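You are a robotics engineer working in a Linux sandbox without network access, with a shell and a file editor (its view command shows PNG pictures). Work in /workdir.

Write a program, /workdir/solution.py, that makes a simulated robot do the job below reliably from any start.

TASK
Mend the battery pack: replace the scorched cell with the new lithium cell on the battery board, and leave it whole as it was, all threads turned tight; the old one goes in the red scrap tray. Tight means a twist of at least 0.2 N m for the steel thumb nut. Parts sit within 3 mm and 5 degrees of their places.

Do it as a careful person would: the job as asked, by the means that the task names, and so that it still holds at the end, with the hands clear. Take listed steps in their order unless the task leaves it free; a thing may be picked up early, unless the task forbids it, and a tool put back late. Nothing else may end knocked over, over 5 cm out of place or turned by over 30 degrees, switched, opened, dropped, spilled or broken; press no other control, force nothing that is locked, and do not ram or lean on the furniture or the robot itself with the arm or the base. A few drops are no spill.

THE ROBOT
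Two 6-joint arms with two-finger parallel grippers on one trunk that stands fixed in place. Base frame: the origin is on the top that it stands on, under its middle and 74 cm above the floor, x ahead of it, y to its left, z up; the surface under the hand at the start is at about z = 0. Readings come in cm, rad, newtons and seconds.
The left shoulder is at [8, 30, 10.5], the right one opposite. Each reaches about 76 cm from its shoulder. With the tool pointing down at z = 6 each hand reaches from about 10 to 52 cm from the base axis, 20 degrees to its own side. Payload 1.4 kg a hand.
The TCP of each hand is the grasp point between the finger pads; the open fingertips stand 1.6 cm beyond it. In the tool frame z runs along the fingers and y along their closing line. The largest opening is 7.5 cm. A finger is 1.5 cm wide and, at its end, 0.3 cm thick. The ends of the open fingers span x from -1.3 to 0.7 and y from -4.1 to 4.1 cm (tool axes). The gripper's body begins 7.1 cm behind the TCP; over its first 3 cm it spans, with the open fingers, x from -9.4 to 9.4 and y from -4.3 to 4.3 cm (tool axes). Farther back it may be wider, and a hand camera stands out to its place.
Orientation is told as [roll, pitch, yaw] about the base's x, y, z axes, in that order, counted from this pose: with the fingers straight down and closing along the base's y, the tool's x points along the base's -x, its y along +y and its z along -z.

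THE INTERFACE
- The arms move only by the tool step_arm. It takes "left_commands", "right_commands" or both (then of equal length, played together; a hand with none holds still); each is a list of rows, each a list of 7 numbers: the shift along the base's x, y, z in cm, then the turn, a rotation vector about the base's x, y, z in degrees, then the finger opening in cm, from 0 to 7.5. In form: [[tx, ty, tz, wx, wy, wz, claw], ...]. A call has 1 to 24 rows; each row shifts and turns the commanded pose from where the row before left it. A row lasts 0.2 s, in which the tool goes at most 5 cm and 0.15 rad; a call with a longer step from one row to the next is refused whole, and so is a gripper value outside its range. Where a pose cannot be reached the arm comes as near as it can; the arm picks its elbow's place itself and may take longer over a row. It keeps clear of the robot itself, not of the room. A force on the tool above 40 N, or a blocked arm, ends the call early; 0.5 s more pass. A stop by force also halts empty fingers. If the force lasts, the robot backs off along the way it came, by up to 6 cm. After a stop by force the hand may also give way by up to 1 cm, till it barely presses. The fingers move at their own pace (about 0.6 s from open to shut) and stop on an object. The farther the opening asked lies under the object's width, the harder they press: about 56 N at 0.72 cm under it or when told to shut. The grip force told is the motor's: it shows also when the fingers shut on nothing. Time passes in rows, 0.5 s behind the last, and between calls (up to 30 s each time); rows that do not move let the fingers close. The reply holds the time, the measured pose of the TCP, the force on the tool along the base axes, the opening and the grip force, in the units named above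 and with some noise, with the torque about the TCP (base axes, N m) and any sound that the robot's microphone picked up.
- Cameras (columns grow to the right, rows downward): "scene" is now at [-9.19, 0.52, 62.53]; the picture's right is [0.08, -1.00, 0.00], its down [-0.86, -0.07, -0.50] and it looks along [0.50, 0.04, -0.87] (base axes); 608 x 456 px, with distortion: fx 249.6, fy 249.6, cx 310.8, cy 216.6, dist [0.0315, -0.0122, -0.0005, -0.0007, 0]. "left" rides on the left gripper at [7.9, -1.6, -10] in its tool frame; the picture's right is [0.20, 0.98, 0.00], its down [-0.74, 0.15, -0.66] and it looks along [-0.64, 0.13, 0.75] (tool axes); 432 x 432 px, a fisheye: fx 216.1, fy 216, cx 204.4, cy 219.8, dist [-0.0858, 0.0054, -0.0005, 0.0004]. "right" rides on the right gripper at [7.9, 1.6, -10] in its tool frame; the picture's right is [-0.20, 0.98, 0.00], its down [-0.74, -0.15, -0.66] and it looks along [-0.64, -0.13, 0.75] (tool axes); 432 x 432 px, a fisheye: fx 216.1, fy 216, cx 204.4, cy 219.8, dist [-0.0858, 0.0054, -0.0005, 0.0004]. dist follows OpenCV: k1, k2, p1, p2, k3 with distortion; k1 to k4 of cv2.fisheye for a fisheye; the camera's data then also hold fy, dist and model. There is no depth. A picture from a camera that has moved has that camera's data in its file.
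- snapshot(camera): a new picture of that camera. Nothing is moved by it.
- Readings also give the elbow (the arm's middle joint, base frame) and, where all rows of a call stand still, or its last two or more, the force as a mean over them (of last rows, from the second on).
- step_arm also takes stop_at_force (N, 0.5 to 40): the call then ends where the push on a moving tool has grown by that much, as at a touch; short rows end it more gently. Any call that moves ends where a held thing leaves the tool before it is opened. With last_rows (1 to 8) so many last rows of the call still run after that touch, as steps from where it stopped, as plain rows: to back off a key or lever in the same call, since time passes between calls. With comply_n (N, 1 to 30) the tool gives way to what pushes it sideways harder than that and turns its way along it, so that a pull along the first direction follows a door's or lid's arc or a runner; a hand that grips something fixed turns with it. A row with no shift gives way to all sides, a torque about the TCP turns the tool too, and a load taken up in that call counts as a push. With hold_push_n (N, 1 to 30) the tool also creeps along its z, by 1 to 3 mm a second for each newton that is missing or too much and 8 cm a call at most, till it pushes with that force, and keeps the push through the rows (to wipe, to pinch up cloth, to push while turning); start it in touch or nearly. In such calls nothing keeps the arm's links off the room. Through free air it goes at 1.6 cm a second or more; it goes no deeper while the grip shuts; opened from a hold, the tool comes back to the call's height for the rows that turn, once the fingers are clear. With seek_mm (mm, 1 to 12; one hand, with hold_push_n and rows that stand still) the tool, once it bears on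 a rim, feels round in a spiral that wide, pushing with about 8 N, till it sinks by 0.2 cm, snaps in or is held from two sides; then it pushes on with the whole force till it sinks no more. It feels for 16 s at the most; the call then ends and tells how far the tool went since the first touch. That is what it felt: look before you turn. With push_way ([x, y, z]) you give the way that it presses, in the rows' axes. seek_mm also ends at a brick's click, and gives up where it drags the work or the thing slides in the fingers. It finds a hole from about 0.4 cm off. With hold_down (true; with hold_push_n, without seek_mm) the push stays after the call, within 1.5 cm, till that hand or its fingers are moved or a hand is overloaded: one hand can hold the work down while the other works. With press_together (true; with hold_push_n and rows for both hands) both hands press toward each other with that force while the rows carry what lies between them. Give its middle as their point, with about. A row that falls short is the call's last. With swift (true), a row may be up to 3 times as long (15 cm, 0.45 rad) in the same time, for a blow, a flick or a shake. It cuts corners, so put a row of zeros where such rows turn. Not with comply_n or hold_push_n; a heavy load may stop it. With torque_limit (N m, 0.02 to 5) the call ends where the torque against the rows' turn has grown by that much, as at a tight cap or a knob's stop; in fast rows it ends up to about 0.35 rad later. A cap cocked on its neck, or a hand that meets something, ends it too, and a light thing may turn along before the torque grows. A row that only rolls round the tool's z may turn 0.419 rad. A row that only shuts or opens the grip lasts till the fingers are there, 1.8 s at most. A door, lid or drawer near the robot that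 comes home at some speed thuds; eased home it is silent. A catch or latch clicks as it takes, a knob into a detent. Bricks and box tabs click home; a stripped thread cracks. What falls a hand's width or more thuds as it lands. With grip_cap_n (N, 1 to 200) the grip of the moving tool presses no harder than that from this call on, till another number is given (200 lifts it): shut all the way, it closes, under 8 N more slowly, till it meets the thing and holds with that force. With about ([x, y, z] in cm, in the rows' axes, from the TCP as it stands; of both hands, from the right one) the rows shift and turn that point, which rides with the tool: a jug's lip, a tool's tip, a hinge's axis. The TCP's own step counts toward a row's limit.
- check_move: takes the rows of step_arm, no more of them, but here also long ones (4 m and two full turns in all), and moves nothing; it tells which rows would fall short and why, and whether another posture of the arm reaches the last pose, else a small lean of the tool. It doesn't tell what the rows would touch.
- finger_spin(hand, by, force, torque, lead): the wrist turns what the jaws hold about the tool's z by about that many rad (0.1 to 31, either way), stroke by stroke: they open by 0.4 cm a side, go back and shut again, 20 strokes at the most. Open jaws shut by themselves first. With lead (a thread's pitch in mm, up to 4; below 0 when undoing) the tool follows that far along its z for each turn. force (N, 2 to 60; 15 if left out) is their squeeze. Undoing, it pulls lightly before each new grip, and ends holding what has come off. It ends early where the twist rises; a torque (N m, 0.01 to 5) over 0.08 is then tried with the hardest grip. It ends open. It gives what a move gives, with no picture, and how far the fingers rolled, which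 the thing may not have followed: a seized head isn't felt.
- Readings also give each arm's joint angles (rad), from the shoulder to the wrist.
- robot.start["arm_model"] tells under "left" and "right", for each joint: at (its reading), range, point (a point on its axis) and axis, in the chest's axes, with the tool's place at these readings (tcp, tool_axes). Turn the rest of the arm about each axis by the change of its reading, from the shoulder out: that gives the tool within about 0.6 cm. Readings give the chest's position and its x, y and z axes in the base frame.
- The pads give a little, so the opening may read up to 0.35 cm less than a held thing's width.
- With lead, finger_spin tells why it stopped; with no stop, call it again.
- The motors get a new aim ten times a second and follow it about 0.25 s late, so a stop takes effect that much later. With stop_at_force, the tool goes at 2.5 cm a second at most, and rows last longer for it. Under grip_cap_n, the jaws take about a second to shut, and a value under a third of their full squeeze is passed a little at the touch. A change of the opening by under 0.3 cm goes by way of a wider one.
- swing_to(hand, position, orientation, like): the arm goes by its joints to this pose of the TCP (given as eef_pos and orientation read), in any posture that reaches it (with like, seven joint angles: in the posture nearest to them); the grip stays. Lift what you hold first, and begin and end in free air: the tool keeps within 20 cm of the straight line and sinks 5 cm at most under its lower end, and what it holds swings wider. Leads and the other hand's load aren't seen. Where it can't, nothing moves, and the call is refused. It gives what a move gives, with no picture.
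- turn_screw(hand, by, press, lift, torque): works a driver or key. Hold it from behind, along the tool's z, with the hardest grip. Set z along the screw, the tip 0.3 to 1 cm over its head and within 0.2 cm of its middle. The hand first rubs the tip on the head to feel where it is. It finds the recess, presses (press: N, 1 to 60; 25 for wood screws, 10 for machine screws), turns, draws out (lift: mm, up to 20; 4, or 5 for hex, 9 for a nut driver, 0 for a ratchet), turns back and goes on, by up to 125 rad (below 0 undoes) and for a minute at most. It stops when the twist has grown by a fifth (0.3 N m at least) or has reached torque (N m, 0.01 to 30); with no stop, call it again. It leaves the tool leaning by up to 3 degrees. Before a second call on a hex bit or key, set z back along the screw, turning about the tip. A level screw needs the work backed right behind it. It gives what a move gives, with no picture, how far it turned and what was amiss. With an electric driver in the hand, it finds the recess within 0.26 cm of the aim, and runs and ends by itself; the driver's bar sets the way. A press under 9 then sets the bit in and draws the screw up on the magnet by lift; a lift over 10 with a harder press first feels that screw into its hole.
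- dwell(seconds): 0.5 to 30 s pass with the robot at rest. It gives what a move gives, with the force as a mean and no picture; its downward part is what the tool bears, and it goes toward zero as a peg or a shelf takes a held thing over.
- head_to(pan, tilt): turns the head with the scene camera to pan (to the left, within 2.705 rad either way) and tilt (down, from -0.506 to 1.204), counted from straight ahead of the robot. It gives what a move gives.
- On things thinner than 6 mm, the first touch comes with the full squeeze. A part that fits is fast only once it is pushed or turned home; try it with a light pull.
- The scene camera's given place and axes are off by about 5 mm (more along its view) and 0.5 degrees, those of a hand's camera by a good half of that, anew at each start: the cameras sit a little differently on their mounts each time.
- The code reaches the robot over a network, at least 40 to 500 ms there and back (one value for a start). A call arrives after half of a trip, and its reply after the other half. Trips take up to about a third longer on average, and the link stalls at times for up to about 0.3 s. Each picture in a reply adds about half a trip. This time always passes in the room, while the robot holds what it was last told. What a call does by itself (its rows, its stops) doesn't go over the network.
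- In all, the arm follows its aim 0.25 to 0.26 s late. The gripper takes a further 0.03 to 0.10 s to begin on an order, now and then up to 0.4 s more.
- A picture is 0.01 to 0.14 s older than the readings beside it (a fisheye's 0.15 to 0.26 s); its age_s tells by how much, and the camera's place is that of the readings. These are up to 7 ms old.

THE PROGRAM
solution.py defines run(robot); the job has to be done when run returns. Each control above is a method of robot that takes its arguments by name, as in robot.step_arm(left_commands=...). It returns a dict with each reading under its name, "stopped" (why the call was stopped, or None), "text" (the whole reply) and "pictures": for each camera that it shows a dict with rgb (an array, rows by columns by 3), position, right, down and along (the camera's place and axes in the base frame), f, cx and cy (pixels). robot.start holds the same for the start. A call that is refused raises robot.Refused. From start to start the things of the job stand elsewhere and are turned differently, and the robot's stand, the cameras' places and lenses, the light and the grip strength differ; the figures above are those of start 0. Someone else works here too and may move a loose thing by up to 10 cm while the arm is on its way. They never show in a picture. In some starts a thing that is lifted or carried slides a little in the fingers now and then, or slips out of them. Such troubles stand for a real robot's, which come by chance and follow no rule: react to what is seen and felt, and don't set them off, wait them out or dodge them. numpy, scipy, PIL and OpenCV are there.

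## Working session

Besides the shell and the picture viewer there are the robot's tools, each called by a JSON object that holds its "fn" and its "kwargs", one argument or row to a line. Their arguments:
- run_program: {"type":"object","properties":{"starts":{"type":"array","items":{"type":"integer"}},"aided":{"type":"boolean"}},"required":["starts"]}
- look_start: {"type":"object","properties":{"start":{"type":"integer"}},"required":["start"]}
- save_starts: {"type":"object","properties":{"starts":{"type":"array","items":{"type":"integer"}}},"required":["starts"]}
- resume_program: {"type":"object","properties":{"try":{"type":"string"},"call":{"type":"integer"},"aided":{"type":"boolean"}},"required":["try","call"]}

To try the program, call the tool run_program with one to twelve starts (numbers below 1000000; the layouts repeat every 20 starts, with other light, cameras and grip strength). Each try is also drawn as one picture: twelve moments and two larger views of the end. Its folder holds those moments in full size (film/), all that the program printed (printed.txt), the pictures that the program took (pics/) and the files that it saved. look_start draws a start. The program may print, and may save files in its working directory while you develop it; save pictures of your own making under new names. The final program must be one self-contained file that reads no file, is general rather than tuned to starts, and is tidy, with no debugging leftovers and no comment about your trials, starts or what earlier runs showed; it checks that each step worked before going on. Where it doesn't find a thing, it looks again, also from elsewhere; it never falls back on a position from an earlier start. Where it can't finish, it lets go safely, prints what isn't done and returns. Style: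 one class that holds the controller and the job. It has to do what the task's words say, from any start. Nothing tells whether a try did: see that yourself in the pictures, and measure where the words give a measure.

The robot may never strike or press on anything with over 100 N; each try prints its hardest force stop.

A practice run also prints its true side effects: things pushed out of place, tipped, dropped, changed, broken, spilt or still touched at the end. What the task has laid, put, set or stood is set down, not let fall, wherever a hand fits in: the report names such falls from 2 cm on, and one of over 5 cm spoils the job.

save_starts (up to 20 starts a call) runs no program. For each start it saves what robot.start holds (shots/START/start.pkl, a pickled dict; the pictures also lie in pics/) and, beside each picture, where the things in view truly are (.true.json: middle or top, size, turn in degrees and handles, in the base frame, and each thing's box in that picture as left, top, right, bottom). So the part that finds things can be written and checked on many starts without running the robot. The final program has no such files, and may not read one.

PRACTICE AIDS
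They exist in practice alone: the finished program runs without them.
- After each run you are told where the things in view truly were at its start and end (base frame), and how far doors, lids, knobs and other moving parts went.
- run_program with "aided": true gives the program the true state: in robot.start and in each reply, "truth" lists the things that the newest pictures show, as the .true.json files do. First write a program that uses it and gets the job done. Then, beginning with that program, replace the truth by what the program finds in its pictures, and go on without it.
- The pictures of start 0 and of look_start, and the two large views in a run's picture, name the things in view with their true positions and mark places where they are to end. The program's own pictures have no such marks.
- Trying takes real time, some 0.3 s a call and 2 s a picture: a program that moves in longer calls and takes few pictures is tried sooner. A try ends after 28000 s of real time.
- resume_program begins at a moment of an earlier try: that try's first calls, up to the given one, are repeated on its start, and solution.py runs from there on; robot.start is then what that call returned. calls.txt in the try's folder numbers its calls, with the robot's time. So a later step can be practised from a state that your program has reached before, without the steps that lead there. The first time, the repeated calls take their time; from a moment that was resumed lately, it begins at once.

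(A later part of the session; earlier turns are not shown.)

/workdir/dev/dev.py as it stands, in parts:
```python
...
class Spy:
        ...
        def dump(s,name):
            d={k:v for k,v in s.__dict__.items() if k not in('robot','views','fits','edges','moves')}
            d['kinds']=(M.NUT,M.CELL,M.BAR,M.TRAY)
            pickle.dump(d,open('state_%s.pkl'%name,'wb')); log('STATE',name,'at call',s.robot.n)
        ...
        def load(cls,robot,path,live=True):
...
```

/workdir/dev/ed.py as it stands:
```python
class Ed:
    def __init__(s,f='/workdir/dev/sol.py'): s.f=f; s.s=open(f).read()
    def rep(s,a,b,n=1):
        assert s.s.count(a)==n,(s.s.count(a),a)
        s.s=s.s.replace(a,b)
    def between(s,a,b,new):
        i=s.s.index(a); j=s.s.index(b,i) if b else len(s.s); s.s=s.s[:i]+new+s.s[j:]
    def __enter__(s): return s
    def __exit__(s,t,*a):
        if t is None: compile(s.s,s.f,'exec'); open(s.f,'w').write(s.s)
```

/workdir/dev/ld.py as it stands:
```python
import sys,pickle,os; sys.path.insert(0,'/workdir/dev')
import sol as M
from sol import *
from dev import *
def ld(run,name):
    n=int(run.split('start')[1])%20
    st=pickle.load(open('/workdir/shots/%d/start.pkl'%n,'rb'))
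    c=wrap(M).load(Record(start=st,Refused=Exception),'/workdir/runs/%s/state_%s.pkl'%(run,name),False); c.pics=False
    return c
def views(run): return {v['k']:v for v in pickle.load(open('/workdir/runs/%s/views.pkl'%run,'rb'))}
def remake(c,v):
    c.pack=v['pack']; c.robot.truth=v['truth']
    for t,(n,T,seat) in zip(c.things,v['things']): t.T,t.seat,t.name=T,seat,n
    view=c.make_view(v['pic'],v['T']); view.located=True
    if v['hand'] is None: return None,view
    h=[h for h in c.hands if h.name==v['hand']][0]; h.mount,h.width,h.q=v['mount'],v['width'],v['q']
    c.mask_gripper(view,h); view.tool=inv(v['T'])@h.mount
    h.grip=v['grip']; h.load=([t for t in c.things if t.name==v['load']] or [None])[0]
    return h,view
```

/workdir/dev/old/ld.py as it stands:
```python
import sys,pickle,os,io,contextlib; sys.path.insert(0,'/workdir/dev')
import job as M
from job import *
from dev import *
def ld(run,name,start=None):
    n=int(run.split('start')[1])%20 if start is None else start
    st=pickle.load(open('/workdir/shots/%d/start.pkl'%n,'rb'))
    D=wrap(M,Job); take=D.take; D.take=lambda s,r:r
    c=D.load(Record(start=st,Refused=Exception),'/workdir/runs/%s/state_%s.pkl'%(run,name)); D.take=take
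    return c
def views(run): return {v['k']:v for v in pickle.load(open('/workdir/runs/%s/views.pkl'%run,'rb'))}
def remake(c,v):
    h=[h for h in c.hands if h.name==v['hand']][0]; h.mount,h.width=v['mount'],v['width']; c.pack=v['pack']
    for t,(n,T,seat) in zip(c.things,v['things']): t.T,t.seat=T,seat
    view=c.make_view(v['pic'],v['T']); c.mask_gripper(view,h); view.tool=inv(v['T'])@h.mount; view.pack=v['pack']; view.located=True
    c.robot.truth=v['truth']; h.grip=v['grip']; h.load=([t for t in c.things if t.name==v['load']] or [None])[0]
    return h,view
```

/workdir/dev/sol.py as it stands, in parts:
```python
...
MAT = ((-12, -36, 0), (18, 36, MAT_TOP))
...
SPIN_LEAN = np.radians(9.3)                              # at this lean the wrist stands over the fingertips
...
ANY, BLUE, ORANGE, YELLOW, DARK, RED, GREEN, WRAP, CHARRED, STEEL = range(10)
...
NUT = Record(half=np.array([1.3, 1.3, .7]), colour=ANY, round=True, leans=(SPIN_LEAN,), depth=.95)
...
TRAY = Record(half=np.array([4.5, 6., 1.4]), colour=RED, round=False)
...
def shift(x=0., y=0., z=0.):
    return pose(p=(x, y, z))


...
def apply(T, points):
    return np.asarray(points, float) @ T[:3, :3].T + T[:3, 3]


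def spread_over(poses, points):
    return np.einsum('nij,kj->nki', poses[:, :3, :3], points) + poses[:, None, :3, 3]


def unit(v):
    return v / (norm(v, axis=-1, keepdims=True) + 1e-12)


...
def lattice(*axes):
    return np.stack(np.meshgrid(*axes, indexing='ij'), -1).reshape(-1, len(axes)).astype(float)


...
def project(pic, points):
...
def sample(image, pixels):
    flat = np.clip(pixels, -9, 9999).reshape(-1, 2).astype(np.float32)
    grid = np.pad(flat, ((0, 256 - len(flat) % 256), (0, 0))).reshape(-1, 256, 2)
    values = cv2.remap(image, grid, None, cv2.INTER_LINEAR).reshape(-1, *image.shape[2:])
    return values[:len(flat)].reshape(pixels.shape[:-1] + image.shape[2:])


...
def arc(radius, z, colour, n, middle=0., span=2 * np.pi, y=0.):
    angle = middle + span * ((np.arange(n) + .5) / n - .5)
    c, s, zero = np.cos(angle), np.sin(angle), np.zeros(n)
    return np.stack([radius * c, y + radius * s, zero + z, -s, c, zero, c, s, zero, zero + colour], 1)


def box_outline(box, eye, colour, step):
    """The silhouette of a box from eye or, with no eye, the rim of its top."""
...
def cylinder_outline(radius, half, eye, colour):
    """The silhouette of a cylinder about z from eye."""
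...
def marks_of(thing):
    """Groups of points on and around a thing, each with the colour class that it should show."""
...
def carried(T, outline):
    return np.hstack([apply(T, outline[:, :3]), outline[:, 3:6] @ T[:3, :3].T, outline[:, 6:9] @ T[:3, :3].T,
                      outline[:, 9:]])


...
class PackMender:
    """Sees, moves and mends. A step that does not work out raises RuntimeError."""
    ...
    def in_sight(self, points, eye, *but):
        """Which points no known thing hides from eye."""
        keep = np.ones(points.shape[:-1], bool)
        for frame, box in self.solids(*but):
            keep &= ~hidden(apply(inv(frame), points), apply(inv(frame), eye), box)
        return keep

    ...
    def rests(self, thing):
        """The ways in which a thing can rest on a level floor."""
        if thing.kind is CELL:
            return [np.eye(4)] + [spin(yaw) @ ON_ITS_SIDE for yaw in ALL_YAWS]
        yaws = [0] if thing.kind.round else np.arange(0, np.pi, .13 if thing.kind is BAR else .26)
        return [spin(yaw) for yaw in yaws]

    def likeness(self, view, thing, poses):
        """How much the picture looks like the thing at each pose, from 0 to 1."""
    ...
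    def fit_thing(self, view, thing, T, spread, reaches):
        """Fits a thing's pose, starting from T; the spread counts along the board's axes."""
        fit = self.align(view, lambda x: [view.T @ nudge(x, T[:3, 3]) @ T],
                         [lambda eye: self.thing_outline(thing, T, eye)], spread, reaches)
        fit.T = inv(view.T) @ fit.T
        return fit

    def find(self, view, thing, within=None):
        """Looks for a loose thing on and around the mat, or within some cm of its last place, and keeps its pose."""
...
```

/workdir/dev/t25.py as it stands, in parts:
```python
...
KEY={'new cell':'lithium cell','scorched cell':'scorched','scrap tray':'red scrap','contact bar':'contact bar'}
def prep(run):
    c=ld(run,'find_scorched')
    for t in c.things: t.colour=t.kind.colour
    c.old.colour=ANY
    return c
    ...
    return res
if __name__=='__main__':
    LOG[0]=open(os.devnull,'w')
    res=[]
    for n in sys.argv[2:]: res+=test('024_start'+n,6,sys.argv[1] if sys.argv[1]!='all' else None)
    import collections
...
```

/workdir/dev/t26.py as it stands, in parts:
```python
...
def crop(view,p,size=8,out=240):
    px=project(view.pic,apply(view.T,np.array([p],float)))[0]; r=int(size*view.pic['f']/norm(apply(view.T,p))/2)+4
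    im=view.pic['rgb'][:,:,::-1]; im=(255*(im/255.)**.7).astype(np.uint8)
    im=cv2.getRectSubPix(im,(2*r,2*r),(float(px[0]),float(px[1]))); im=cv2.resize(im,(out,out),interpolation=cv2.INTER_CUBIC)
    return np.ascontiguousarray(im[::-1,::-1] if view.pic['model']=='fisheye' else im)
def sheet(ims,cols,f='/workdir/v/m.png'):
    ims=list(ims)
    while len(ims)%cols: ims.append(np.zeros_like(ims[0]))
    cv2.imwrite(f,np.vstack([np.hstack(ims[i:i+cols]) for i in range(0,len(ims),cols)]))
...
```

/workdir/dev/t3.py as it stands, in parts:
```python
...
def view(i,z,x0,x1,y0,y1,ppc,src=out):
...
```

```bash
cd /workdir/dev; cat > e3.py <<'P'
from ed import Ed
with Ed() as e:
    e.rep("CHARRED: dark * (1 - red), DARK: dark,","CHARRED: expit((-g - 1.25) / .12), DARK: expit((-g - .4) / .1),")
    e.rep("        dark = expit((-g - .4) / .1)\n","")
    e.rep("STEEL: expit((.25 - np.hypot(r - g - .2, b - g + .17)) / .04) * expit((g + 1) / .1)}","STEEL: expit((.15 - np.hypot(r - g - .2, b - g + .11)) / .025) * expit((g + .48) / .07)}")
    e.rep("return [(arc(.75, z, ANY, 8)[:, :3], -BLUE), (arc(.75, z, ANY, 8)[:, :3], STEEL)]","return [(arc(.8, z, ANY, 8)[:, :3], STEEL)]")
    e.between("    def likeness(self","    def fit_thing",'''    def likeness(self, view, thing, poses, eye=None):
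        """How much the picture looks like the thing at each pose, from 0 to 1; what is hidden from eye is left out."""
        score = np.ones(len(poses))
        for marks, colour in marks_of(thing):
            hopeful = score > .15
            points = spread_over(poses[hopeful], marks)
            pixels = project(view.pic, apply(view.T, points))
            seen = sample(view.free, pixels) * (eye is None or self.in_sight(points, eye, thing))
            score[hopeful] *= (sample(view.maps[colour], pixels) * seen).sum(1) / seen.sum(1).clip(.7 * len(marks))
        if thing.kind is NUT:
            score[score > .15] *= self.disc_likeness(view, poses[score > .15])
        return score * (score > .15)

    def disc_likeness(self, view, poses):
        """How clearly an even disc with a dark hole stands out all round, at each pose of a nut."""
        hole, face, outside = (sample(view.rgb, project(view.pic, spread_over(view.T @ poses, ring[:, :3])))
                               for ring in (arc(.1, .7, ANY, 3), arc(.85, .7, ANY, 12), arc(1.75, .7, ANY, 12)))
        tone = face.mean(1, keepdims=True)
        uneven = 6 + norm(face - tone, axis=2).mean(1, keepdims=True)
        rim, pit = np.sort(norm(outside - face, axis=2))[:, 1:7], (tone - hole).sum(2).clip(0)
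        return (rim / (rim + uneven)).mean(1) * (.5 + .7 * (pit / (pit + uneven)).mean(1))

''')
    e.between("        kind, step = thing.kind, {id(TRAY)","        if within:",'''        kind, rests = thing.kind, self.rests(thing)
        places = lattice(*[np.arange(low - 8, high + 8, kind.step) for low, high in np.array(MAT).T[:2]], [0])
''')
    e.rep('''        scores = np.array([self.likeness(view, thing, some) for some in poses]).ravel()
        poses, best = poses.reshape(-1, 4, 4), None
''','''        scores = np.array([self.likeness(view, thing, some) for some in poses]).ravel()
        poses, best = poses.reshape(-1, 4, 4)[np.argsort(-scores)[:1000]], None
        scores = self.likeness(view, thing, poses, inv(view.T)[:3, 3])
''')
    e.rep("round=True, leans=(SPIN_LEAN,), depth=.95)","round=True, step=.35, leans=(SPIN_LEAN,), depth=.95)")
    e.rep("round=True, leans=(.4, .25, .1), depth=1.7)","round=True, step=.5, leans=(.4, .25, .1), depth=1.7)")
    e.rep("round=False, leans=(.25, .1), depth=.65)","round=False, step=.5, leans=(.25, .1), depth=.65)")
    e.rep("colour=RED, round=False)","colour=RED, round=False, step=1.)")
    e.rep('''# Kinds of things: half sizes, the colour class inside their edges, roundness about z, and the leans and the depth
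# of the fingers on them. A cell's z points to its plus end.''','''# Kinds of things: half sizes, the colour class inside their edges, roundness about z, the step of a search for them,
# and the leans and the depth of the fingers on them. A cell's z points to its plus end.''')
P
python3 e3.py; (python3 t25.py all 20 21 24 > /tmp/a.txt 2>&1 &  python3 t25.py all 22 25 29 > /tmp/b.txt 2>&1; wait); cat /tmp/a.txt /tmp/b.txt | sed 's/array//g; s/  */ /g' | cut -c1-150
```

```text
start20 59 None scrap tray MISS [(([ 1. , 24. , 2.4]), 0)] eye [-40. -0. 65.]
start20 80 right right nut WRONG [25.79 6.6 0.7 ] [(([ -9.1, -14.2, 1.7]), 0)] eye [ -2. -13. 22.]
start20 92 left right nut WRONG [23.81 8.7 0.7 ] [(([ -9.1, -14.2, 1.7]), 0)] eye [-11. 22. 12.]
start20 103 right scorched cell WRONG [-3.2 22.44 4.7 ] [(([ 0.5, 23.7, 4.7]), 0)] eye [-17. -20. 23.]
start20 125 right scorched cell WRONG [-3.14 22.63 4.7 ] [(([ 0.5, 23.7, 4.7]), 0)] eye [-17. -19. 23.]
start20 136 right scorched cell WRONG [-3.09 22.72 4.7 ] [(([ 0.5, 23.7, 4.7]), 0)] eye [-17. -19. 23.]
start20 147 right scorched cell WRONG [-3.18 22.52 4.7 ] [(([ 0.5, 23.7, 4.7]), 0)] eye [-17. -19. 23.]
start21 6 None new cell MISS [(([ 9.7, -14. , 4.3]), 0)] eye [-37. 5. 64.]
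start21 78 right right nut WRONG [-0.41 -4.11 9.4 ] [(([-9.2, -0.3, 1.7]), 0)] eye [ -3. -15. 25.]
start21 78 right left nut WRONG [-0.41 -4.11 9.4 ] [(([-9.2, 15.2, 1.7]), 0)] eye [ -3. -15. 25.]
start21 113 right scorched cell MISS [(([ 0.5, 23.9, 4.7]), 0)] eye [ -3. -13. 22.]
start21 136 right scorched cell WRONG [-2.87 23.49 4.7 ] [(([ 0.5, 23.9, 4.7]), 0)] eye [-17. -17. 25.]
start21 136 right scrap tray WRONG [ 1.29 23.33 2.4 ] [(([ 1. , 24. , 2.4]), 0)] eye [-17. -17. 25.]
start21 159 right right nut WRONG [25.21 8.84 0.7 ] [(([-9.2, -0.3, 1.7]), 0)] eye [-11. -31. 22.]
start21 159 right left nut WRONG [25.21 8.84 0.7 ] [(([-9.2, 15.2, 1.7]), 0)] eye [-11. -31. 22.]
start21 170 right right nut WRONG [25.28 11.06 0.7 ] [(([-9.2, -0.3, 1.7]), 0)] eye [-10. -32. 22.]
start21 170 right left nut WRONG [25.28 11.06 0.7 ] [(([-9.2, 15.2, 1.7]), 0)] eye [-10. -32. 22.]
start21 175 None contact bar MISS [(([ 1.2, -33.8, 1.5]), 0)] eye [-37. 5. 64.]
start21 181 right contact bar MISS [(([ 1.3, -33.6, 1.5]), 0)] eye [ -9. -31. 11.]
start21 181 right right nut WRONG [ 21.72 -19.82 0.7 ] [(([-9.2, -0.3, 1.7]), 0)] eye [ -9. -31. 11.]
start21 181 right left nut WRONG [ 21.72 -19.82 0.7 ] [(([-9.2, 15.2, 1.7]), 0)] eye [ -9. -31. 11.]
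start21 192 right contact bar MISS [(([ 1.6, -32.8, 1.5]), 0)] eye [-10. -31. 11.]
start21 192 right right nut WRONG [26.31 12.15 0.7 ] [(([-9.2, -0.3, 1.7]), 0)] eye [-10. -31. 11.]
start21 192 right left nut WRONG [26.31 12.15 0.7 ] [(([-9.2, 15.2, 1.7]), 0)] eye [-10. -31. 11.]
start21 203 right contact bar MISS [(([ 1.5, -32.8, 1.5]), 1)] eye [ -9. -31. 11.]
start21 203 right right nut WRONG [ 21.83 -16.56 0.7 ] [(([-9.2, -0.3, 1.7]), 0)] eye [ -9. -31. 11.]
start21 203 right left nut WRONG [ 21.83 -16.56 0.7 ] [(([-9.2, 15.2, 1.7]), 0)] eye [ -9. -31. 11.]
start21 214 right contact bar MISS [(([ 1.5, -32.7, 1.5]), 0)] eye [-10. -31. 11.]
start21 214 right right nut WRONG [ 21.85 -17.14 0.7 ] [(([-9.2, -0.3, 1.7]), 0)] eye [-10. -31. 11.]
start21 214 right left nut WRONG [ 21.85 -17.14 0.7 ] [(([-9.2, 15.2, 1.7]), 0)] eye [-10. -31. 11.]
start21 225 right right nut WRONG [ 21.87 -16.2 0.7 ] [(([-9.2, -0.3, 1.7]), 0)] eye [-10. -31. 11.]
start21 225 right left nut WRONG [ 21.87 -16.2 0.7 ] [(([-9.2, 15.2, 1.7]), 0)] eye [-10. -31. 11.]
start21 236 right right nut WRONG [ 21.76 -15.46 0.7 ] [(([-9.2, -0.3, 1.7]), 0)] eye [-10. -31. 11.]
start21 236 right left nut WRONG [ 21.76 -15.46 0.7 ] [(([-9.2, 15.2, 1.7]), 0)] eye [-10. -31. 11.]
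start24 9 right new cell MISS [(([ -3.6, -25. , 4.3]), 0)] eye [-5. 2. 20.]
start24 15 right new cell MISS [(([ -3.6, -25. , 4.3]), 0)] eye [-5. 2. 20.]
start24 42 left scrap tray WRONG [ 2.47 22.25 2.4 ] [(([ 1. , 24. , 2.4]), 0)] eye [ 6. 14. 20.]
start24 48 left right nut WRONG [-15.78 -11.39 0.7 ] [(([ -9. , -13.8, 1.7]), 0)] eye [ 5. 14. 21.]
start24 60 left right nut WRONG [-15.8 -11.35 0.7 ] [(([ -9. , -13.8, 1.7]), 0)] eye [ 5. 14. 21.]
start24 60 left scrap tray WRONG [ 2.46 22.27 2.4 ] [(([ 1. , 24. , 2.4]), 0)] eye [ 5. 14. 21.]
start24 72 None left nut WRONG [5.41 8.23 1.7 ] [(([-1.6, 6.6, 11. ]), 0)] eye [-40. -3. 64.]
start24 74 None left nut WRONG [5.53 8.4 1.7 ] [(([-1.6, 6.6, 11. ]), 0)] eye [-40. -3. 64.]
start24 80 left left nut MISS [(([-1.6, 6.6, 11. ]), 0)] eye [-4. 10. 21.]
start24 91 None contact bar MISS [(([11.5, 19.1, 9.2]), 9)] eye [-40. -3. 64.]
start24 91 None left nut WRONG [22.27 31.83 0.7 ] [(([11.9, 25.9, 11. ]), 0)] eye [-40. -3. 64.]
start24 91 None scorched cell WRONG [ 6.31 32. 1.9 ] [(([12.6, 18. , 5.5]), 0)] eye [-40. -3. 64.]
start24 93 None contact bar MISS [(([11.5, 19.1, 9.2]), 9)] eye [-40. -3. 64.]
start24 93 None left nut WRONG [22.39 31.76 0.7 ] [(([11.9, 25.9, 11. ]), 0)] eye [-40. -3. 64.]
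start24 93 None scorched cell WRONG [ 6.31 32. 1.9 ] [(([12.6, 18. , 5.5]), 0)] eye [-40. -3. 64.]
start24 99 None contact bar MISS [(([11.5, 19.1, 9.2]), 9)] eye [-40. -3. 64.]
start24 99 None left nut WRONG [24.01 15.47 0.7 ] [(([11.9, 25.9, 11. ]), 0)] eye [-40. -3. 64.]
start24 99 None scorched cell WRONG [ 6.23 32.21 1.9 ] [(([12.6, 18. , 5.5]), 0)] eye [-40. -3. 64.]
start24 101 None contact bar MISS [(([11.5, 19.1, 9.2]), 9)] eye [-40. -3. 64.]
start24 101 None left nut WRONG [24.01 15.38 0.7 ] [(([11.9, 25.9, 11. ]), 0)] eye [-40. -3. 64.]
start24 101 None scorched cell WRONG [ 6.23 32.22 1.9 ] [(([12.6, 18. , 5.5]), 0)] eye [-40. -3. 64.]
start24 107 None contact bar MISS [(([11.5, 19.1, 9.2]), 9)] eye [-40. -3. 64.]
start24 107 None left nut WRONG [23.98 15.27 0.7 ] [(([11.9, 25.9, 11. ]), 0)] eye [-40. -3. 64.]
start24 107 None scorched cell WRONG [ 6.22 32.23 1.9 ] [(([12.6, 18. , 5.5]), 0)] eye [-40. -3. 64.]
start24 109 None contact bar MISS [(([11.5, 19.1, 9.2]), 9)] eye [-40. -3. 64.]
start24 109 None left nut WRONG [24.01 15.35 0.7 ] [(([11.9, 25.9, 11. ]), 0)] eye [-40. -3. 64.]
start24 109 None scorched cell WRONG [ 6.3 32.05 1.9 ] [(([12.6, 18. , 5.5]), 0)] eye [-40. -3. 64.]
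('bar', False) {'none': 10, 'OK': 6, 'MISS': 4} err 0.06 t 1.63 2.33
('bar', True) {'OK': 2, 'MISS': 7} err 0.04 t 2.07 2.21
('new', False) {'none': 17, 'OK': 10, 'MISS': 2} err 0.09 t 0.4 0.47
('new', True) {'OK': 14, 'MISS': 1} err 0.09 t 0.39 0.43
('nut', False) {'OK': 34, 'none': 12, 'WRONG': 22, 'MISS': 1} err 0.1 t 0.19 0.25
('nut', True) {'OK': 20, 'WRONG': 8} err 0.06 t 0.22 0.25
('sco', False) {'none': 16, 'WRONG': 5, 'OK': 3, 'MISS': 1} err 0.15 t 0.41 0.49
('sco', True) {'OK': 5, 'WRONG': 6} err 0.14 t 0.5 0.53
('tray', False) {'none': 12, 'OK': 3, 'WRONG': 3} err 0.44 t 0.22 0.35
('tray', True) {'OK': 19, 'MISS': 1} err 0.22 t 0.27 0.3
start22 6 None new cell MISS [(([ 3.1, -24. , 4.3]), 0)] eye [-40. -2. 63.]
start22 29 None right nut WRONG [-3.68 -8.13 2.25] [(([-181.7, -57. , -72.6]), 90)] eye [-40. -2. 63.]
start22 31 None right nut WRONG [-3.56 7.88 2.25] [(([-181.7, -57. , -72.6]), 90)] eye [-40. -2. 63.]
start22 37 left right nut WRONG [22.98 15.17 0.7 ] [] eye [-4. 22. 24.]
start22 59 left right nut WRONG [23.56 6.6 0.7 ] [] eye [-3. 11. 22.]
start22 68 left right nut WRONG [25.24 7.88 0.7 ] [] eye [-3. 12. 21.]
start22 78 right right nut WRONG [ 24.15 -11.87 0.7 ] [] eye [ -9. -25. 20.]
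start22 78 right left nut WRONG [ 24.15 -11.87 0.7 ] [(([-9.1, 0. , 1.7]), 0)] eye [ -9. -25. 20.]
start22 101 right right nut WRONG [25.55 9.55 0.7 ] [] eye [ -2. -13. 16.]
start22 101 right scorched cell WRONG [ 4.32 26.7 2.3 ] [(([ 0.6, 23.7, 4.7]), 0)] eye [ -2. -13. 16.]
start22 113 right right nut WRONG [ 23.51 -16.96 0.7 ] [] eye [-18. -21. 17.]
start22 136 left right nut WRONG [25.79 5.39 0.7 ] [] eye [-11. 24. 13.]
start22 147 left right nut WRONG [24.52 4.86 0.7 ] [] eye [-3. 11. 21.]
start22 151 None right nut WRONG [-4.59 8.02 2.25] [] eye [-40. -2. 64.]
start22 155 None right nut WRONG [-3.58 -8.16 2.25] [] eye [-40. -2. 64.]
start22 157 None right nut WRONG [-4.6 8.05 2.25] [] eye [-40. -2. 64.]
start22 161 None right nut WRONG [-3.6 -8.13 2.25] [] eye [-40. -2. 64.]
start22 163 None right nut WRONG [-4.59 8.03 2.25] [] eye [-40. -2. 64.]
start22 167 None right nut WRONG [-3.61 -8.12 2.25] [] eye [-40. -2. 64.]
start22 169 None right nut WRONG [-3.59 -8.13 2.25] [] eye [-40. -2. 64.]
start25 21 right new cell WRONG [ -0.59 -30.44 1.9 ] [(([ -1.6, -28.4, 4.3]), 0)] eye [-10. -11. 24.]
start25 53 None new cell MISS [(([ -1.6, -28.4, 4.3]), 0)] eye [-39. 7. 65.]
start25 64 left contact bar WRONG [-9.25 -7.67 1.5 ] [(([ -9.2, -13.9, 1.5]), 0)] eye [-2. 11. 20.]
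start25 64 left left nut WRONG [23.77 -0.08 0.7 ] [(([-9.5, 12.6, 1.7]), 180)] eye [-2. 11. 20.]
start25 72 None scorched cell WRONG [ 0.83 18.45 4.7 ] [(([ 0.6, 23.5, 15.8]), 0)] eye [-39. 7. 65.]
start25 74 left left nut WRONG [22.34 14.86 0.7 ] [(([-9.5, 12.6, 1.7]), 180)] eye [-10. 29. 15.]
start25 74 left new cell MISS [(([ -1.6, -28.4, 4.3]), 0)] eye [-10. 29. 15.]
start25 85 right left nut MISS [(([-9.5, 12.6, 1.7]), 180)] eye [ -2. -14. 23.]
start25 85 right scorched cell WRONG [ 0.83 25.44 4.65] [(([ 0.7, 24. , 4.7]), 0)] eye [ -2. -14. 23.]
start25 97 right left nut MISS [(([-9.5, 12.6, 1.7]), 180)] eye [ -2. -13. 18.]
start25 97 right scorched cell MISS [(([ 0.7, 24. , 4.7]), 0)] eye [ -2. -13. 18.]
start25 109 right right nut WRONG [ 22.13 -13.96 0.7 ] [(([-9.2, -0.5, 1.7]), 0)] eye [-11. -25. 11.]
start25 109 right left nut WRONG [ 22.13 -13.96 0.7 ] [(([-9.5, 12.6, 1.7]), 180)] eye [-11. -25. 11.]
start25 129 right left nut MISS [(([-9.5, 12.6, 1.7]), 180)] eye [ 5. -16. 21.]
start25 135 right left nut MISS [(([-9.5, 12.6, 1.7]), 180)] eye [ 4. -16. 21.]
start25 141 right scorched cell WRONG [ 0.94 18.56 4.7 ] [(([ 0.7, 24. , 4.7]), 0)] eye [ 3. -16. 20.]
start25 165 None left nut MISS [(([-9. , 7.1, 1.7]), 180)] eye [-39. 7. 65.]
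start25 165 None scorched cell WRONG [ 1.28 24.24 4.65] [(([ 0.7, 24. , 4.7]), 0)] eye [-39. 7. 65.]
start25 184 right left nut WRONG [ 23.35 -13.43 0.7 ] [(([ 7.4, -9.3, 1.7]), 180)] eye [ -1. -16. 12.]
start25 184 right scrap tray WRONG [ 0.88 21.36 2.4 ] [(([ 1. , 24. , 2.4]), 0)] eye [ -1. -16. 12.]
start25 191 None left nut WRONG [-6.33 -7.33 2.25] [(([ 7.8, -8.9, 1.7]), 180)] eye [-39. 7. 65.]
start25 195 right left nut MISS [(([ 7.8, -8.9, 1.7]), 180)] eye [ 1. -18. 14.]
start25 206 right left nut MISS [(([ 7.6, -9. , 1.7]), 180)] eye [ -1. -15. 14.]
start25 218 right left nut MISS [(([ 7.6, -9. , 1.7]), 180)] eye [ 1. -17. 14.]
start25 229 right left nut WRONG [2.79 4.7 2.25] [(([ 7.4, -9.1, 1.7]), 180)] eye [ -1. -15. 14.]
start25 240 right left nut MISS [(([ 7.7, -8.8, 1.7]), 180)] eye [ 1. -17. 14.]
start29 9 right new cell WRONG [-10.71 -23.63 1.9 ] [(([ -9.9, -19.5, 4.3]), 0)] eye [-6. 1. 20.]
start29 30 left right nut WRONG [-17.68 -5.3 0.7 ] [(([-9. , -1.9, 1.7]), 0)] eye [ 7. 14. 21.]
start29 36 left right nut WRONG [-17.78 -5.26 0.7 ] [(([-9. , -1.9, 1.7]), 0)] eye [ 6. 14. 21.]
start29 42 left scrap tray WRONG [-0.71 22.33 2.4 ] [(([ 1. , 24. , 2.4]), 0)] eye [-11. 13. 21.]
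start29 60 left left nut WRONG [-19.71 -7.48 0.7 ] [(([ 7.1, 12.1, 1.7]), 0)] eye [-4. 11. 15.]
start29 72 right scorched cell WRONG [-0.83 18.57 4.7 ] [(([ 0.6, 23.7, 4.7]), 0)] eye [-21. -24. 13.]
start29 83 right contact bar WRONG [12.05 24.38 1.5 ] [(([12. , 25.4, 1.5]), 0)] eye [ -3. -12. 22.]
start29 105 right scorched cell WRONG [ 2.06 18.11 4.7 ] [(([ 0.6, 23.7, 4.7]), 0)] eye [ 7. -13. 23.]
start29 113 right scorched cell WRONG [ 0.26 26.77 2.3 ] [(([ 0.6, 23.7, 4.7]), 0)] eye [ 7. -13. 21.]
start29 119 right scorched cell WRONG [ 1.39 26.07 2.3 ] [(([ 0.6, 23.7, 4.7]), 0)] eye [ 6. -13. 20.]
('bar', False) {'none': 7, 'OK': 6, 'WRONG': 2} err 0.14 t 1.66 1.92
('bar', True) {'OK': 1} err 0.1 t 1.94 1.94
('new', False) {'none': 15, 'OK': 12, 'WRONG': 2, 'MISS': 1} err 0.12 t 0.41 0.56
('new', True) {'OK': 8, 'MISS': 2} err 0.09 t 0.4 0.43
('nut', False) {'WRONG': 18, 'none': 10, 'OK': 33, 'MISS': 8} err 0.14 t 0.2 0.25
('nut', True) {'WRONG': 10, 'OK': 15, 'MISS': 1} err 0.17 t 0.24 0.35
('sco', False) {'none': 26, 'WRONG': 7, 'OK': 2, 'MISS': 1} err 0.17 t 0.42 0.55
('sco', True) {'OK': 12, 'WRONG': 2} err 0.09 t 0.47 0.51
('tray', False) {'none': 13, 'OK': 5, 'WRONG': 2} err 0.33 t 0.24 0.33
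('tray', True) {'OK': 23} err 0.22 t 0.27 0.29
```

```bash
cd /workdir/dev; cat > t29.py <<'P'
from t25 import *
import collections
def cands(c,view,thing):
    rec=[]; lk=M.PackMender.likeness; ft=M.PackMender.fit_thing
    def fit(view,thing,T,*a):
        f=ft(c,view,thing,T,*a); eye=inv(view.T)[:3,3]
        rec.append((lk(c,view,thing,T[None],eye)[0],lk(c,view,thing,f.T[None],eye)[0],f.share,f.good,norm(apply(view.T,T[:3,3])),f.T)); return f
    c.fit_thing=fit; old=thing.T; M.PackMender.find(c,view,thing); thing.T=old; del c.fit_thing
    return rec
if __name__=='__main__':
    LOG[0]=open(os.devnull,'w'); out=[]
    for n in sys.argv[2:]:
        run='024_start'+n; c=prep(run); V=views(run); last=None
        for i,(k,v) in enumerate(V.items()):
            if k>230 or v['hand'] is not None and (i%5 or not v['located']): continue
            if v['hand'] is None and last is not None and k-last<12: continue
            if v['hand'] is None: last=k
            h,view=remake(c,v)
            for hh in c.hands:
                if hh is not h: hh.load=None
            for t in c.things:
                if t.seat is not None or (h is not None and h.load is t) or (t.kind is BAR and h is not None and i%10): continue
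                ts=[x for x in v['truth'] if KEY.get(t.name,'nut') in x['name']]
                for r in cands(c,view,t):
                    e=min([norm(r[5][:3,3]-np.array(x['centre'])+v['H']) for x in ts]+[99])
                    out.append((t.name.split()[-1] if t.kind is not CELL else t.name[:3],h is None,e,*r[:5],n,k,r[5]))
    pickle.dump(out,open(sys.argv[1],'wb'))
P
cat > t30.py <<'P'
import pickle,numpy as np
np.set_printoptions(suppress=True,precision=2,linewidth=200)
o=pickle.load(open('/tmp/a.pkl','rb'))+pickle.load(open('/tmp/b.pkl','rb'))
for kind in ('nut','bar','new','sco','tray'):
  for sc in (True,False):
    for name,f in (('ok',lambda e:e<.6),('bad',lambda e:e>2)):
        l=np.array([x[3:8] for x in o if x[0]==kind and x[1]==sc and f(x[2]) and x[5]>.45 and x[6]>=10 and (sc or x[7]<30)])
        if len(l): print(kind,'S' if sc else 'H',name,len(l),*['%s %s'%(n,np.percentile(v,[0,5,20,50] if name=='ok' else [50,80,95,100])) for n,v in (('sc',l[:,0]),('sh',l[:,2]),('sum',l[:,0]+l[:,2]),('good',l[:,3]))])
P
(python3 t29.py /tmp/a.pkl 20 21 23 26 28 30 &  python3 t29.py /tmp/b.pkl 22 25 27 29 31; wait); python3 t30.py
```

```text
nut S ok 26 sc [0.5  0.9  1.05 1.1 ] sh [0.74 0.77 0.83 0.88] sum [1.24 1.83 1.93 1.96] good [40.   46.25 50.   53.  ]
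nut S bad 64 sc [0.4  0.42 0.49 0.5 ] sh [0.6  0.65 0.73 0.78] sum [1.   1.05 1.18 1.28] good [35.  38.4 43.7 47. ]
nut H ok 161 sc [0.37 0.58 0.79 0.97] sh [0.52 0.6  0.7  0.77] sum [0.97 1.2  1.52 1.73] good [16. 24. 38. 45.]
nut H bad 46 sc [0.42 0.47 0.54 0.82] sh [0.5  0.55 0.57 0.72] sum [0.92 0.98 1.03 1.39] good [28. 31. 33. 43.]
bar S ok 4 sc [0.56 0.56 0.58 0.6 ] sh [0.61 0.62 0.67 0.75] sum [1.2  1.22 1.27 1.33] good [143.   147.05 159.2  175.5 ]
bar S bad 7 sc [0.4  0.42 0.49 0.51] sh [0.52 0.53 0.55 0.55] sum [0.89 0.94 1.03 1.07] good [120. 122. 122. 122.]
bar H ok 8 sc [0.34 0.34 0.37 0.47] sh [0.72 0.72 0.74 0.78] sum [1.06 1.11 1.2  1.27] good [170.  170.7 173.6 183.5]
bar H bad 10 sc [0.46 0.49 0.52 0.53] sh [0.51 0.58 0.59 0.6 ] sum [0.95 1.02 1.09 1.09] good [117.5  123.   123.55 124.  ]
new S ok 14 sc [0.72 0.73 0.76 0.79] sh [0.73 0.74 0.78 0.84] sum [1.47 1.48 1.55 1.62] good [64.  65.3 68.2 73. ]
new S bad 12 sc [0.65 0.73 0.75 0.76] sh [0.74 0.78 0.81 0.84] sum [1.39 1.48 1.53 1.54] good [59.5  62.   66.45 67.  ]
new H ok 36 sc [0.34 0.61 0.76 0.82] sh [0.56 0.73 0.81 0.87] sum [1.11 1.3  1.58 1.69] good [46. 49. 69. 78.]
new H bad 18 sc [0.66 0.79 0.83 0.84] sh [0.53 0.58 0.63 0.63] sum [1.18 1.32 1.43 1.48] good [46.5 50.8 57.  57. ]
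sco S ok 10 sc [0.76 0.77 0.78 0.81] sh [0.69 0.69 0.7  0.75] sum [1.48 1.49 1.5  1.55] good [62.   62.45 63.   67.5 ]
sco S bad 21 sc [0.7  0.93 0.93 0.95] sh [0.51 0.61 0.68 0.71] sum [1.28 1.42 1.47 1.55] good [44. 55. 61. 64.]
sco H ok 13 sc [0.64 0.68 0.72 0.77] sh [0.8  0.81 0.83 0.88] sum [1.57 1.58 1.61 1.65] good [41.  54.8 65.4 67. ]
sco H bad 14 sc [0.78 0.89 0.9  0.9 ] sh [0.48 0.51 0.55 0.57] sum [1.26 1.37 1.42 1.45] good [41.5 44.4 47.  47. ]
tray S ok 27 sc [0.78 0.79 0.8  0.82] sh [0.61 0.67 0.7  0.76] sum [1.39 1.46 1.5  1.6 ] good [ 92.  102.3 106.2 116. ]
tray H ok 39 sc [0.31 0.32 0.35 0.64] sh [0.47 0.51 0.57 0.65] sum [0.89 0.92 1.   1.28] good [36.  37.  42.6 72. ]
tray H bad 23 sc [0.32 0.48 0.58 0.68] sh [0.57 0.66 0.76 0.79] sum [0.93 1.09 1.11 1.15] good [42.  48.  55.5 58. ]
```

```bash
cd /workdir/dev; cat > t31.py <<'P'
from t26 import *
from t29 import cands
LOG[0]=open(os.devnull,'w'); ims=[]
for n,k,p,name,sz in ((25,85,(-9.5,12.6,1.7),'left nut',8),(25,165,(-9,7.1,1.7),'left nut',8),(25,195,(7.8,-8.9,1.7),'left nut',8),(25,191,(7.8,-8.9,1.7),'left nut',8),(25,218,(7.6,-9,1.7),'left nut',8),(24,72,(-1.6,6.6,11),'left nut',8),(21,175,(1.2,-33.8,1.5),'contact bar',22),(21,181,(1.3,-33.6,1.5),'contact bar',22),(21,6,(9.7,-14,4.3),'new cell',12),(22,6,(3.1,-24,4.3),'new cell',12),(20,59,(1,24,2.4),'scrap tray',20),(25,53,(-1.6,-28.4,4.3),'new cell',12)):
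    run='024_start%d'%n; c=prep(run); h,view=remake(c,views(run)[k]); ims.append(crop(view,np.array(p),sz,200))
    t=[t for t in c.things if t.name==name][0]
    print(n,k,name,[(np.round(r[:4],2),r[5][:3,3]) for r in cands(c,view,t)][:2])
sheet(ims,6)
P
python3 t31.py | sed 's/array//g; s/  */ /g'
```

```text
25 85 left nut [(([ 0.45, 0.41, 0.43, 26. ]), ([-9.29, 11.96, 1.7 ])), (([ 0.38, 0.38, 0.3 , 18. ]), ([ 2.6 , -8.33, 2.25]))]
25 165 left nut [(([ 0.5 , 0.48, 0.28, 17. ]), ([21.68, -0.61, 0.7 ])), (([ 0.41, 0.34, 0.35, 21. ]), ([13.83, -4.63, 1.7 ]))]
25 195 left nut [(([ 0.54, 0.41, 0.27, 16. ]), ([ 7.51, -9.18, 1.7 ])), (([ 0.52, 0.51, 0.42, 25. ]), ([ 23.79, -13.4 , 0.7 ]))]
25 191 left nut [(([ 0.37, 0.32, 0.22, 13. ]), ([ 1.39, -42.14, 0.7 ])), (([ 0.37, 0.26, 0.53, 32. ]), ([23.5 , 16.41, 0.7 ]))]
25 218 left nut [(([ 0.66, 0.58, 0.45, 27. ]), ([ 7.57, -9.06, 1.7 ])), (([0.53, 0.44, 0.2 , 9. ]), ([2.71, 4.44, 2.25]))]
24 72 left nut [(([ 0.5 , 0.48, 0.67, 40. ]), ([24.29, 17.97, 0.7 ])), (([ 0.48, 0.51, 0.84, 26. ]), ([5.41, 8.23, 1.7 ]))]
21 175 contact bar [(([ 0.33, 0.34, 0.11, 25. ]), ([-10.13, -39.19, 0.5 ])), (([ 0.32, 0.32, 0.18, 37. ]), ([-7.98, 31.63, 1.5 ]))]
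21 181 contact bar [(([ 0.33, 0.29, 0.09, 15. ]), ([ 3.83, -23.84, 1.5 ])), (([ 0.32, 0.24, 0.08, 15. ]), ([ 7.2 , -24.62, 2.5 ]))]
21 6 new cell []
22 6 new cell []
20 59 scrap tray [(([ 0.6 , 0.59, 0.44, 67. ]), ([ 0.83, 23.81, 2.4 ])), (([ 0.54, 0.53, 0.36, 54. ]), ([-0.97, 25.42, 2.4 ]))]
25 53 new cell []
```

View /workdir/v/m.png

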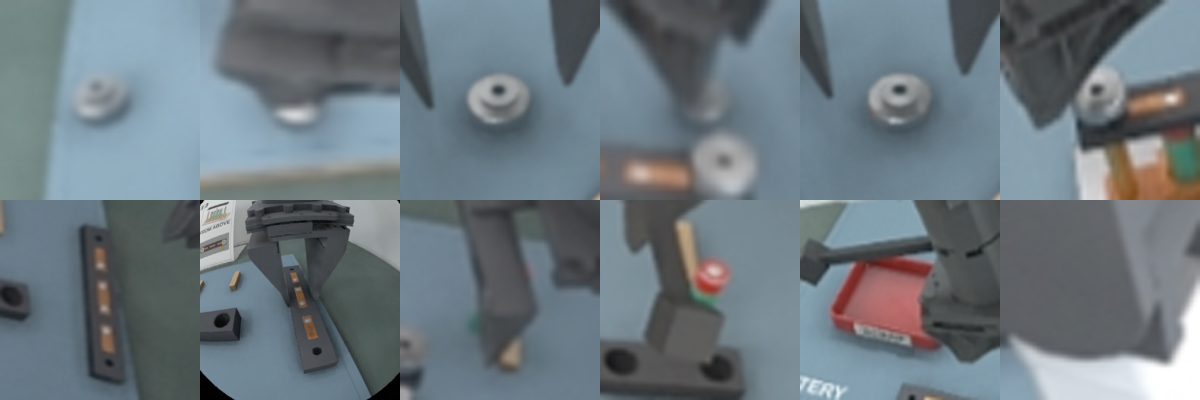

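```bash
cd /workdir; cat > dev/slips.py <<'P'
import sys,re,pickle,glob,numpy as np
np.set_printoptions(suppress=True,precision=1,linewidth=200)
for d in sorted(glob.glob('/workdir/runs/%s_start*'%sys.argv[1])):
    L=open(d+'/log.txt').read().split('\n'); mv=pickle.load(open(d+'/moves.pkl','rb'))
    calls=open(d+'/calls.txt').read().split('\n')
    for i,l in enumerate(L):
        if l.startswith('TROUBLE') and 'slipped' in l:
            n=int(re.search(r'# (\d+)',l).group(1)); print(d[-7:],l[8:].replace('RuntimeError','').replace(' slipped out of the fingers',''))
            for x in L[max(0,i-4):i]:
                if x.startswith(' look'): print('     look',re.search(r'TCP (\[.*?\])',x).group(1),re.search(r' w .*',x).group(0))
                elif x.startswith('   #'): print('    ',x[:150])
                elif x.startswith('   hold'): print('    ',re.sub(r'  +',' ',x)[:95])
P
python3 dev/slips.py 024 | cut -c1-170; sed -n 120,131p runs/024_start22/calls.txt | cut -c1-200
```

```text
start20 take_off_contactbar ('the contact bar') # 268 t 524.6
      hold 56 contact bar True [(154, 0.82), (155, 0.83)] d [ 0.01 0. -0.01] [-0.1 -0. 0. ] [-0.44 0
     look [-9.09 12.51  4.49]  w 2.59 # 266 t 521.7
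      hold 58 contact bar False [(32, 0.17), (46, 0.25)] d [0. 0. 0.] [0. 0. 0.] [-9.09 11.89 3.27] 
        #267 step_arm {} | stopped in row 1 (left hand): the held thing left the tool; the commanded pose is now the measured one |  | w 0.03 g 21.7 F [-0.
start20 screw_on_rightnut ('the right nut') # 474 t 819.5
     look [ -9.63 -14.07   3.04]  w 2.59 # 471 t 812.8
        #473 step_arm {} | stopped in row 9 (right hand): the held thing left the tool; the commanded pose is now the measured one |  | w 0.11 g 0.1 F [0.3
start20 screw_on_rightnut ('the right nut') # 495 t 846.2
     look [ -7.66 -14.4    2.9 ]  w 2.6 # 488 t 835.6
     look [ -7.72 -14.28  14.24]  w 2.59 # 491 t 840.7
      hold 166 right nut True [(7, 0.18), (25, 0.66)] d [0.14 0. 0.15] [-0.1 1.7 0. ] [ -7.82 -13.95
        #494 step_arm {} | stopped in row 7 (right hand): the held thing left the tool; the commanded pose is now the measured one | heard: thud | w 0.05 g
start21 insert_contactbar ('the contact bar') # 467 t 713.0
     look [  0.6  -33.15   3.02]  w 2.55 # 460 t 704.0
     look [ -0.08 -33.58  14.52]  w 2.51 # 463 t 708.3
      hold 156 contact bar True [(155, 0.82), (152, 0.81)] d [-0. 0. -0.] [ 0. 0.2 -0.2] [ 0.51 -33.
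        #466 step_arm {} | stopped in row 9 (right hand): the held thing left the tool; the commanded pose is now the measured one | heard: thud | w 0.02 g
start21 insert_contactbar ('the contact bar') # 512 t 782.2
     look [  0.5  -33.37   2.94]  w 2.55 # 509 t 777.0
        #511 step_arm {} | stopped in row 8 (right hand): the held thing left the tool; the commanded pose is now the measured one |  | w 0.0 g 0.2 F [1.2,
start22 take_off_rightnut ('the right nut') # 129 t 234.2
     look [-0.3  -6.46 12.35]  w 4.42 # 123 t 226.5
     look [-0.24 -7.25 12.35]  w 0.01 # 128 t 232.3
start24 take_off_leftnut ('the left nut') # 342 t 608.2
     look [-2.61  8.74 12.33]  w 1.89 # 340 t 605.4
        #341 step_arm {} | stopped in row 2 (left hand): the held thing left the tool; the commanded pose is now the measured one |  | w 0.02 g 0.0 F [0.0,
start24 scrap ('the scorched cell') # 403 t 683.0
     look [-0.71 -0.57 14.13]  w 4.15 # 394 t 671.3
     look [-1.1  -0.09 11.53]  w 4.15 # 396 t 673.3
     look [-1.06 -0.39  8.24]  w 1.76 # 402 t 680.7
start25 take_off_leftnut ('the left nut') # 269 t 511.1
     look [-0.84  7.01 12.18]  w 4.43 # 261 t 499.9
     look [-0.75  6.81 11.89]  w 0.48 # 268 t 508.9
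start26 take_off_rightnut ('the right nut') # 111 t 211.7
     look [-0.35 -7.2  12.47]  w 2.61 # 103 t 201.6
     look [-0.32 -7.2  14.81]  w 2.61 # 107 t 206.0
      hold 22 right nut True [(28, 0.74), (28, 0.74)] d [-0.02 -0.02 -0.01] [-0. 0. 0.] [ 0.08 -6.78
        #110 step_arm {} | stopped in row 10 (right hand): the held thing left the tool; the commanded pose is now the measured one |  | w 0.01 g 25.0 F [-
start26 screw_on_leftnut ('the left nut') # 733 t 1127.5
     look [-9.59 13.93  5.31]  w 4.98 # 726 t 1118.5
     look [-9.41 13.98  2.92]  w 2.58 # 732 t 1125.1
start27 take_off_rightnut ('the right nut') # 127 t 240.1
     look [-0.27 -6.32 12.22]  w 4.43 # 122 t 232.4
     look [-0.41 -7.01 12.21]  w 0.0 # 126 t 238.1
start28 screw_on_leftnut ('the left nut') # 561 t 899.8
     look [-8.68  1.39  5.24]  w 4.99 # 554 t 891.5
     look [-8.43  0.79  3.94]  w 2.28 # 560 t 897.8
120 222.3 s step_arm
121 223.1 s step_arm
122 226.5 s step_arm
123 226.6 s snapshot
124 227.7 s step_arm
125 228.7 s step_arm
126 231.3 s step_arm
127 232.3 s step_arm
128 232.4 s snapshot
129 234.2 s step_arm
130 235.5 s step_arm
131 236.9 s step_arm
```

```bash
cd /workdir/dev; cat > t32.py <<'P'
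from t26 import *
LOG[0]=open(os.devnull,'w'); ims=[]
def over(view,p,flip,size=5,out=350,R=.7,H=.7):
    px=project(view.pic,apply(view.T,np.array([p],float)))[0]; r=int(size*view.pic['f']/norm(apply(view.T,p))/2)+4
    im=crop(view,p,size,out)
    s=-1 if flip else 1
    for rad,z,col in ((1.3,.7,(0,255,0)),(1.3,.7-H,(0,255,255)),(R,-.7,(0,0,255))):
        u=project(view.pic,apply(view.T,p+arc(rad,s*z,0,24)[:,:3])); u=(u-px)*out/(2*r)*(-1)+out/2
        for a in u: cv2.circle(im,tuple(a.round().astype(int).tolist()),1,col,-1)
    return im
for n,flip,cnt in ((25,True,4),(31,False,2),(29,False,2)):
    run='024_start%d'%n; c=prep(run); V=views(run); l=[]
    for k,v in V.items():
        for x in v['truth']:
            if 'nut' in x['name'] and (x['tilt']==180)==flip and v['hand'] and v['located'] and x['centre'][2]<2:
                p=np.array(x['centre'])-v['H']; e=inv(v['T'])[:3,3]-p; px=project(v['pic'],apply(v['T'],p[None]))[0]
                if norm(e)<19 and norm(px-216)<150: l.append((e[2]/norm(e),k,p))
    l.sort(key=lambda a:a[0])
    for _,k,p in l[:cnt]:
        h,view=remake(c,V[k]); ims.append(over(view,p,flip))
sheet(ims,4)
P
python3 t32.py
```

```text
(no output)
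```

View /workdir/v/m.png

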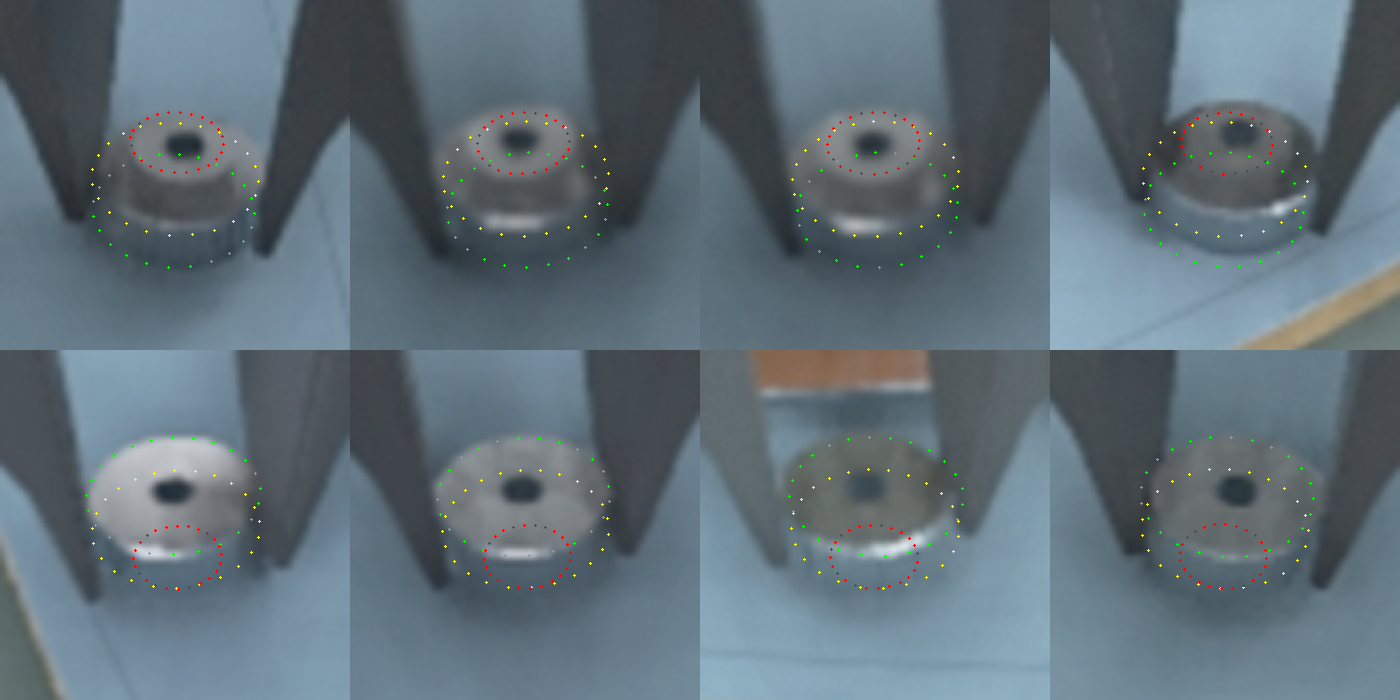

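```bash
cd /workdir/dev; cat > t33.py <<'P'
from t25 import *
LOG[0]=open(os.devnull,'w')
data=[]
for n in (20,21,23,26,28,29,30,31):
    run='024_start%d'%n; c=prep(run); V=views(run); m=0
    for i,(k,v) in enumerate(V.items()):
        if not v['hand'] or not v['located']: continue
        for x in v['truth']:
            if 'nut' in x['name'] and x['tilt']==0 and 1<x['centre'][2]<2 and v['load'] is None:
                p=np.array(x['centre'])-v['H']; e=inv(v['T'])[:3,3]-p; px=project(v['pic'],apply(v['T'],p[None]))[0]
                if norm(e)<21 and norm(px-216)<120 and m<8: data.append((c,v,p)); m+=1
res=[]
for c,v,p in data:
    h,view=remake(c,v); t=min([t for t in c.nuts if t.T is not None],key=lambda t:norm(t.T[:3,3]-p))
    f=c.fit_thing(view,t,shift(*p)@shift(.15,-.1),[.5,.5,0,0,0,0],(8,4,1.5)); e=inv(view.T)[:3,3]-p; u=unit(e[:2]); d=(f.T[:3,3]-p)[:2]
    res.append((f.share,f.good,d@u,d@[-u[1],u[0]]))
res=np.array(res); print(len(res),'mean',res.mean(0),'sd',res.std(0),'min',res.min(0))
P
python3 t33.py; cat > e4.py <<'P'
from ed import Ed
with Ed() as e:
    e.between("        rows, face = [cylinder_outline(radius, half, eye, colour)]","    else:\n        rows = [box_outline((-kind.half",'''        rows = [carried(shift(z=half - DISC / 2), cylinder_outline(radius, DISC / 2, eye - [0, 0, .3], colour))]
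        if eye[2] > 2:
            rows += [arc(.3, half, ANY, 12), arc(radius, half, ANY, 10, facing, 2.)]
        elif eye[2] < -2:
            rows += [arc(.3, -half, ANY, 12), arc(HUB, -half, ANY, 16), arc(radius, half - DISC, ANY, 10, facing, 2.)]
''')
    e.rep("TRAY_FLOOR = 1.4\n","DISC, HUB = .8, .85      # the thickness of a nut's knurled disc, and the radius of the hub beneath it\nTRAY_FLOOR = 1.4\n")
P
python3 e4.py; python3 t33.py; for d in .7 .9; do sed -i "s/^DISC, HUB = [.0-9]*,/DISC, HUB = $d,/" sol.py; python3 t33.py; done;  sed -i "s/^DISC, HUB = [.0-9]*,/DISC, HUB = .8,/" sol.py
```

```text
46 mean [ 0.69 39.13  0.02 -0.04] sd [0.08 7.76 0.08 0.07] min [ 0.47 19.   -0.13 -0.17]
46 mean [ 0.72 38.09  0.02 -0.04] sd [0.07 6.41 0.08 0.08] min [ 0.55 22.   -0.14 -0.17]
46 mean [ 0.71 36.28  0.01 -0.04] sd [0.07 6.61 0.08 0.07] min [ 0.57 22.   -0.14 -0.16]
46 mean [ 0.76 39.98  0.02 -0.04] sd [0.08 6.4  0.07 0.07] min [ 0.56 23.   -0.14 -0.17]
```

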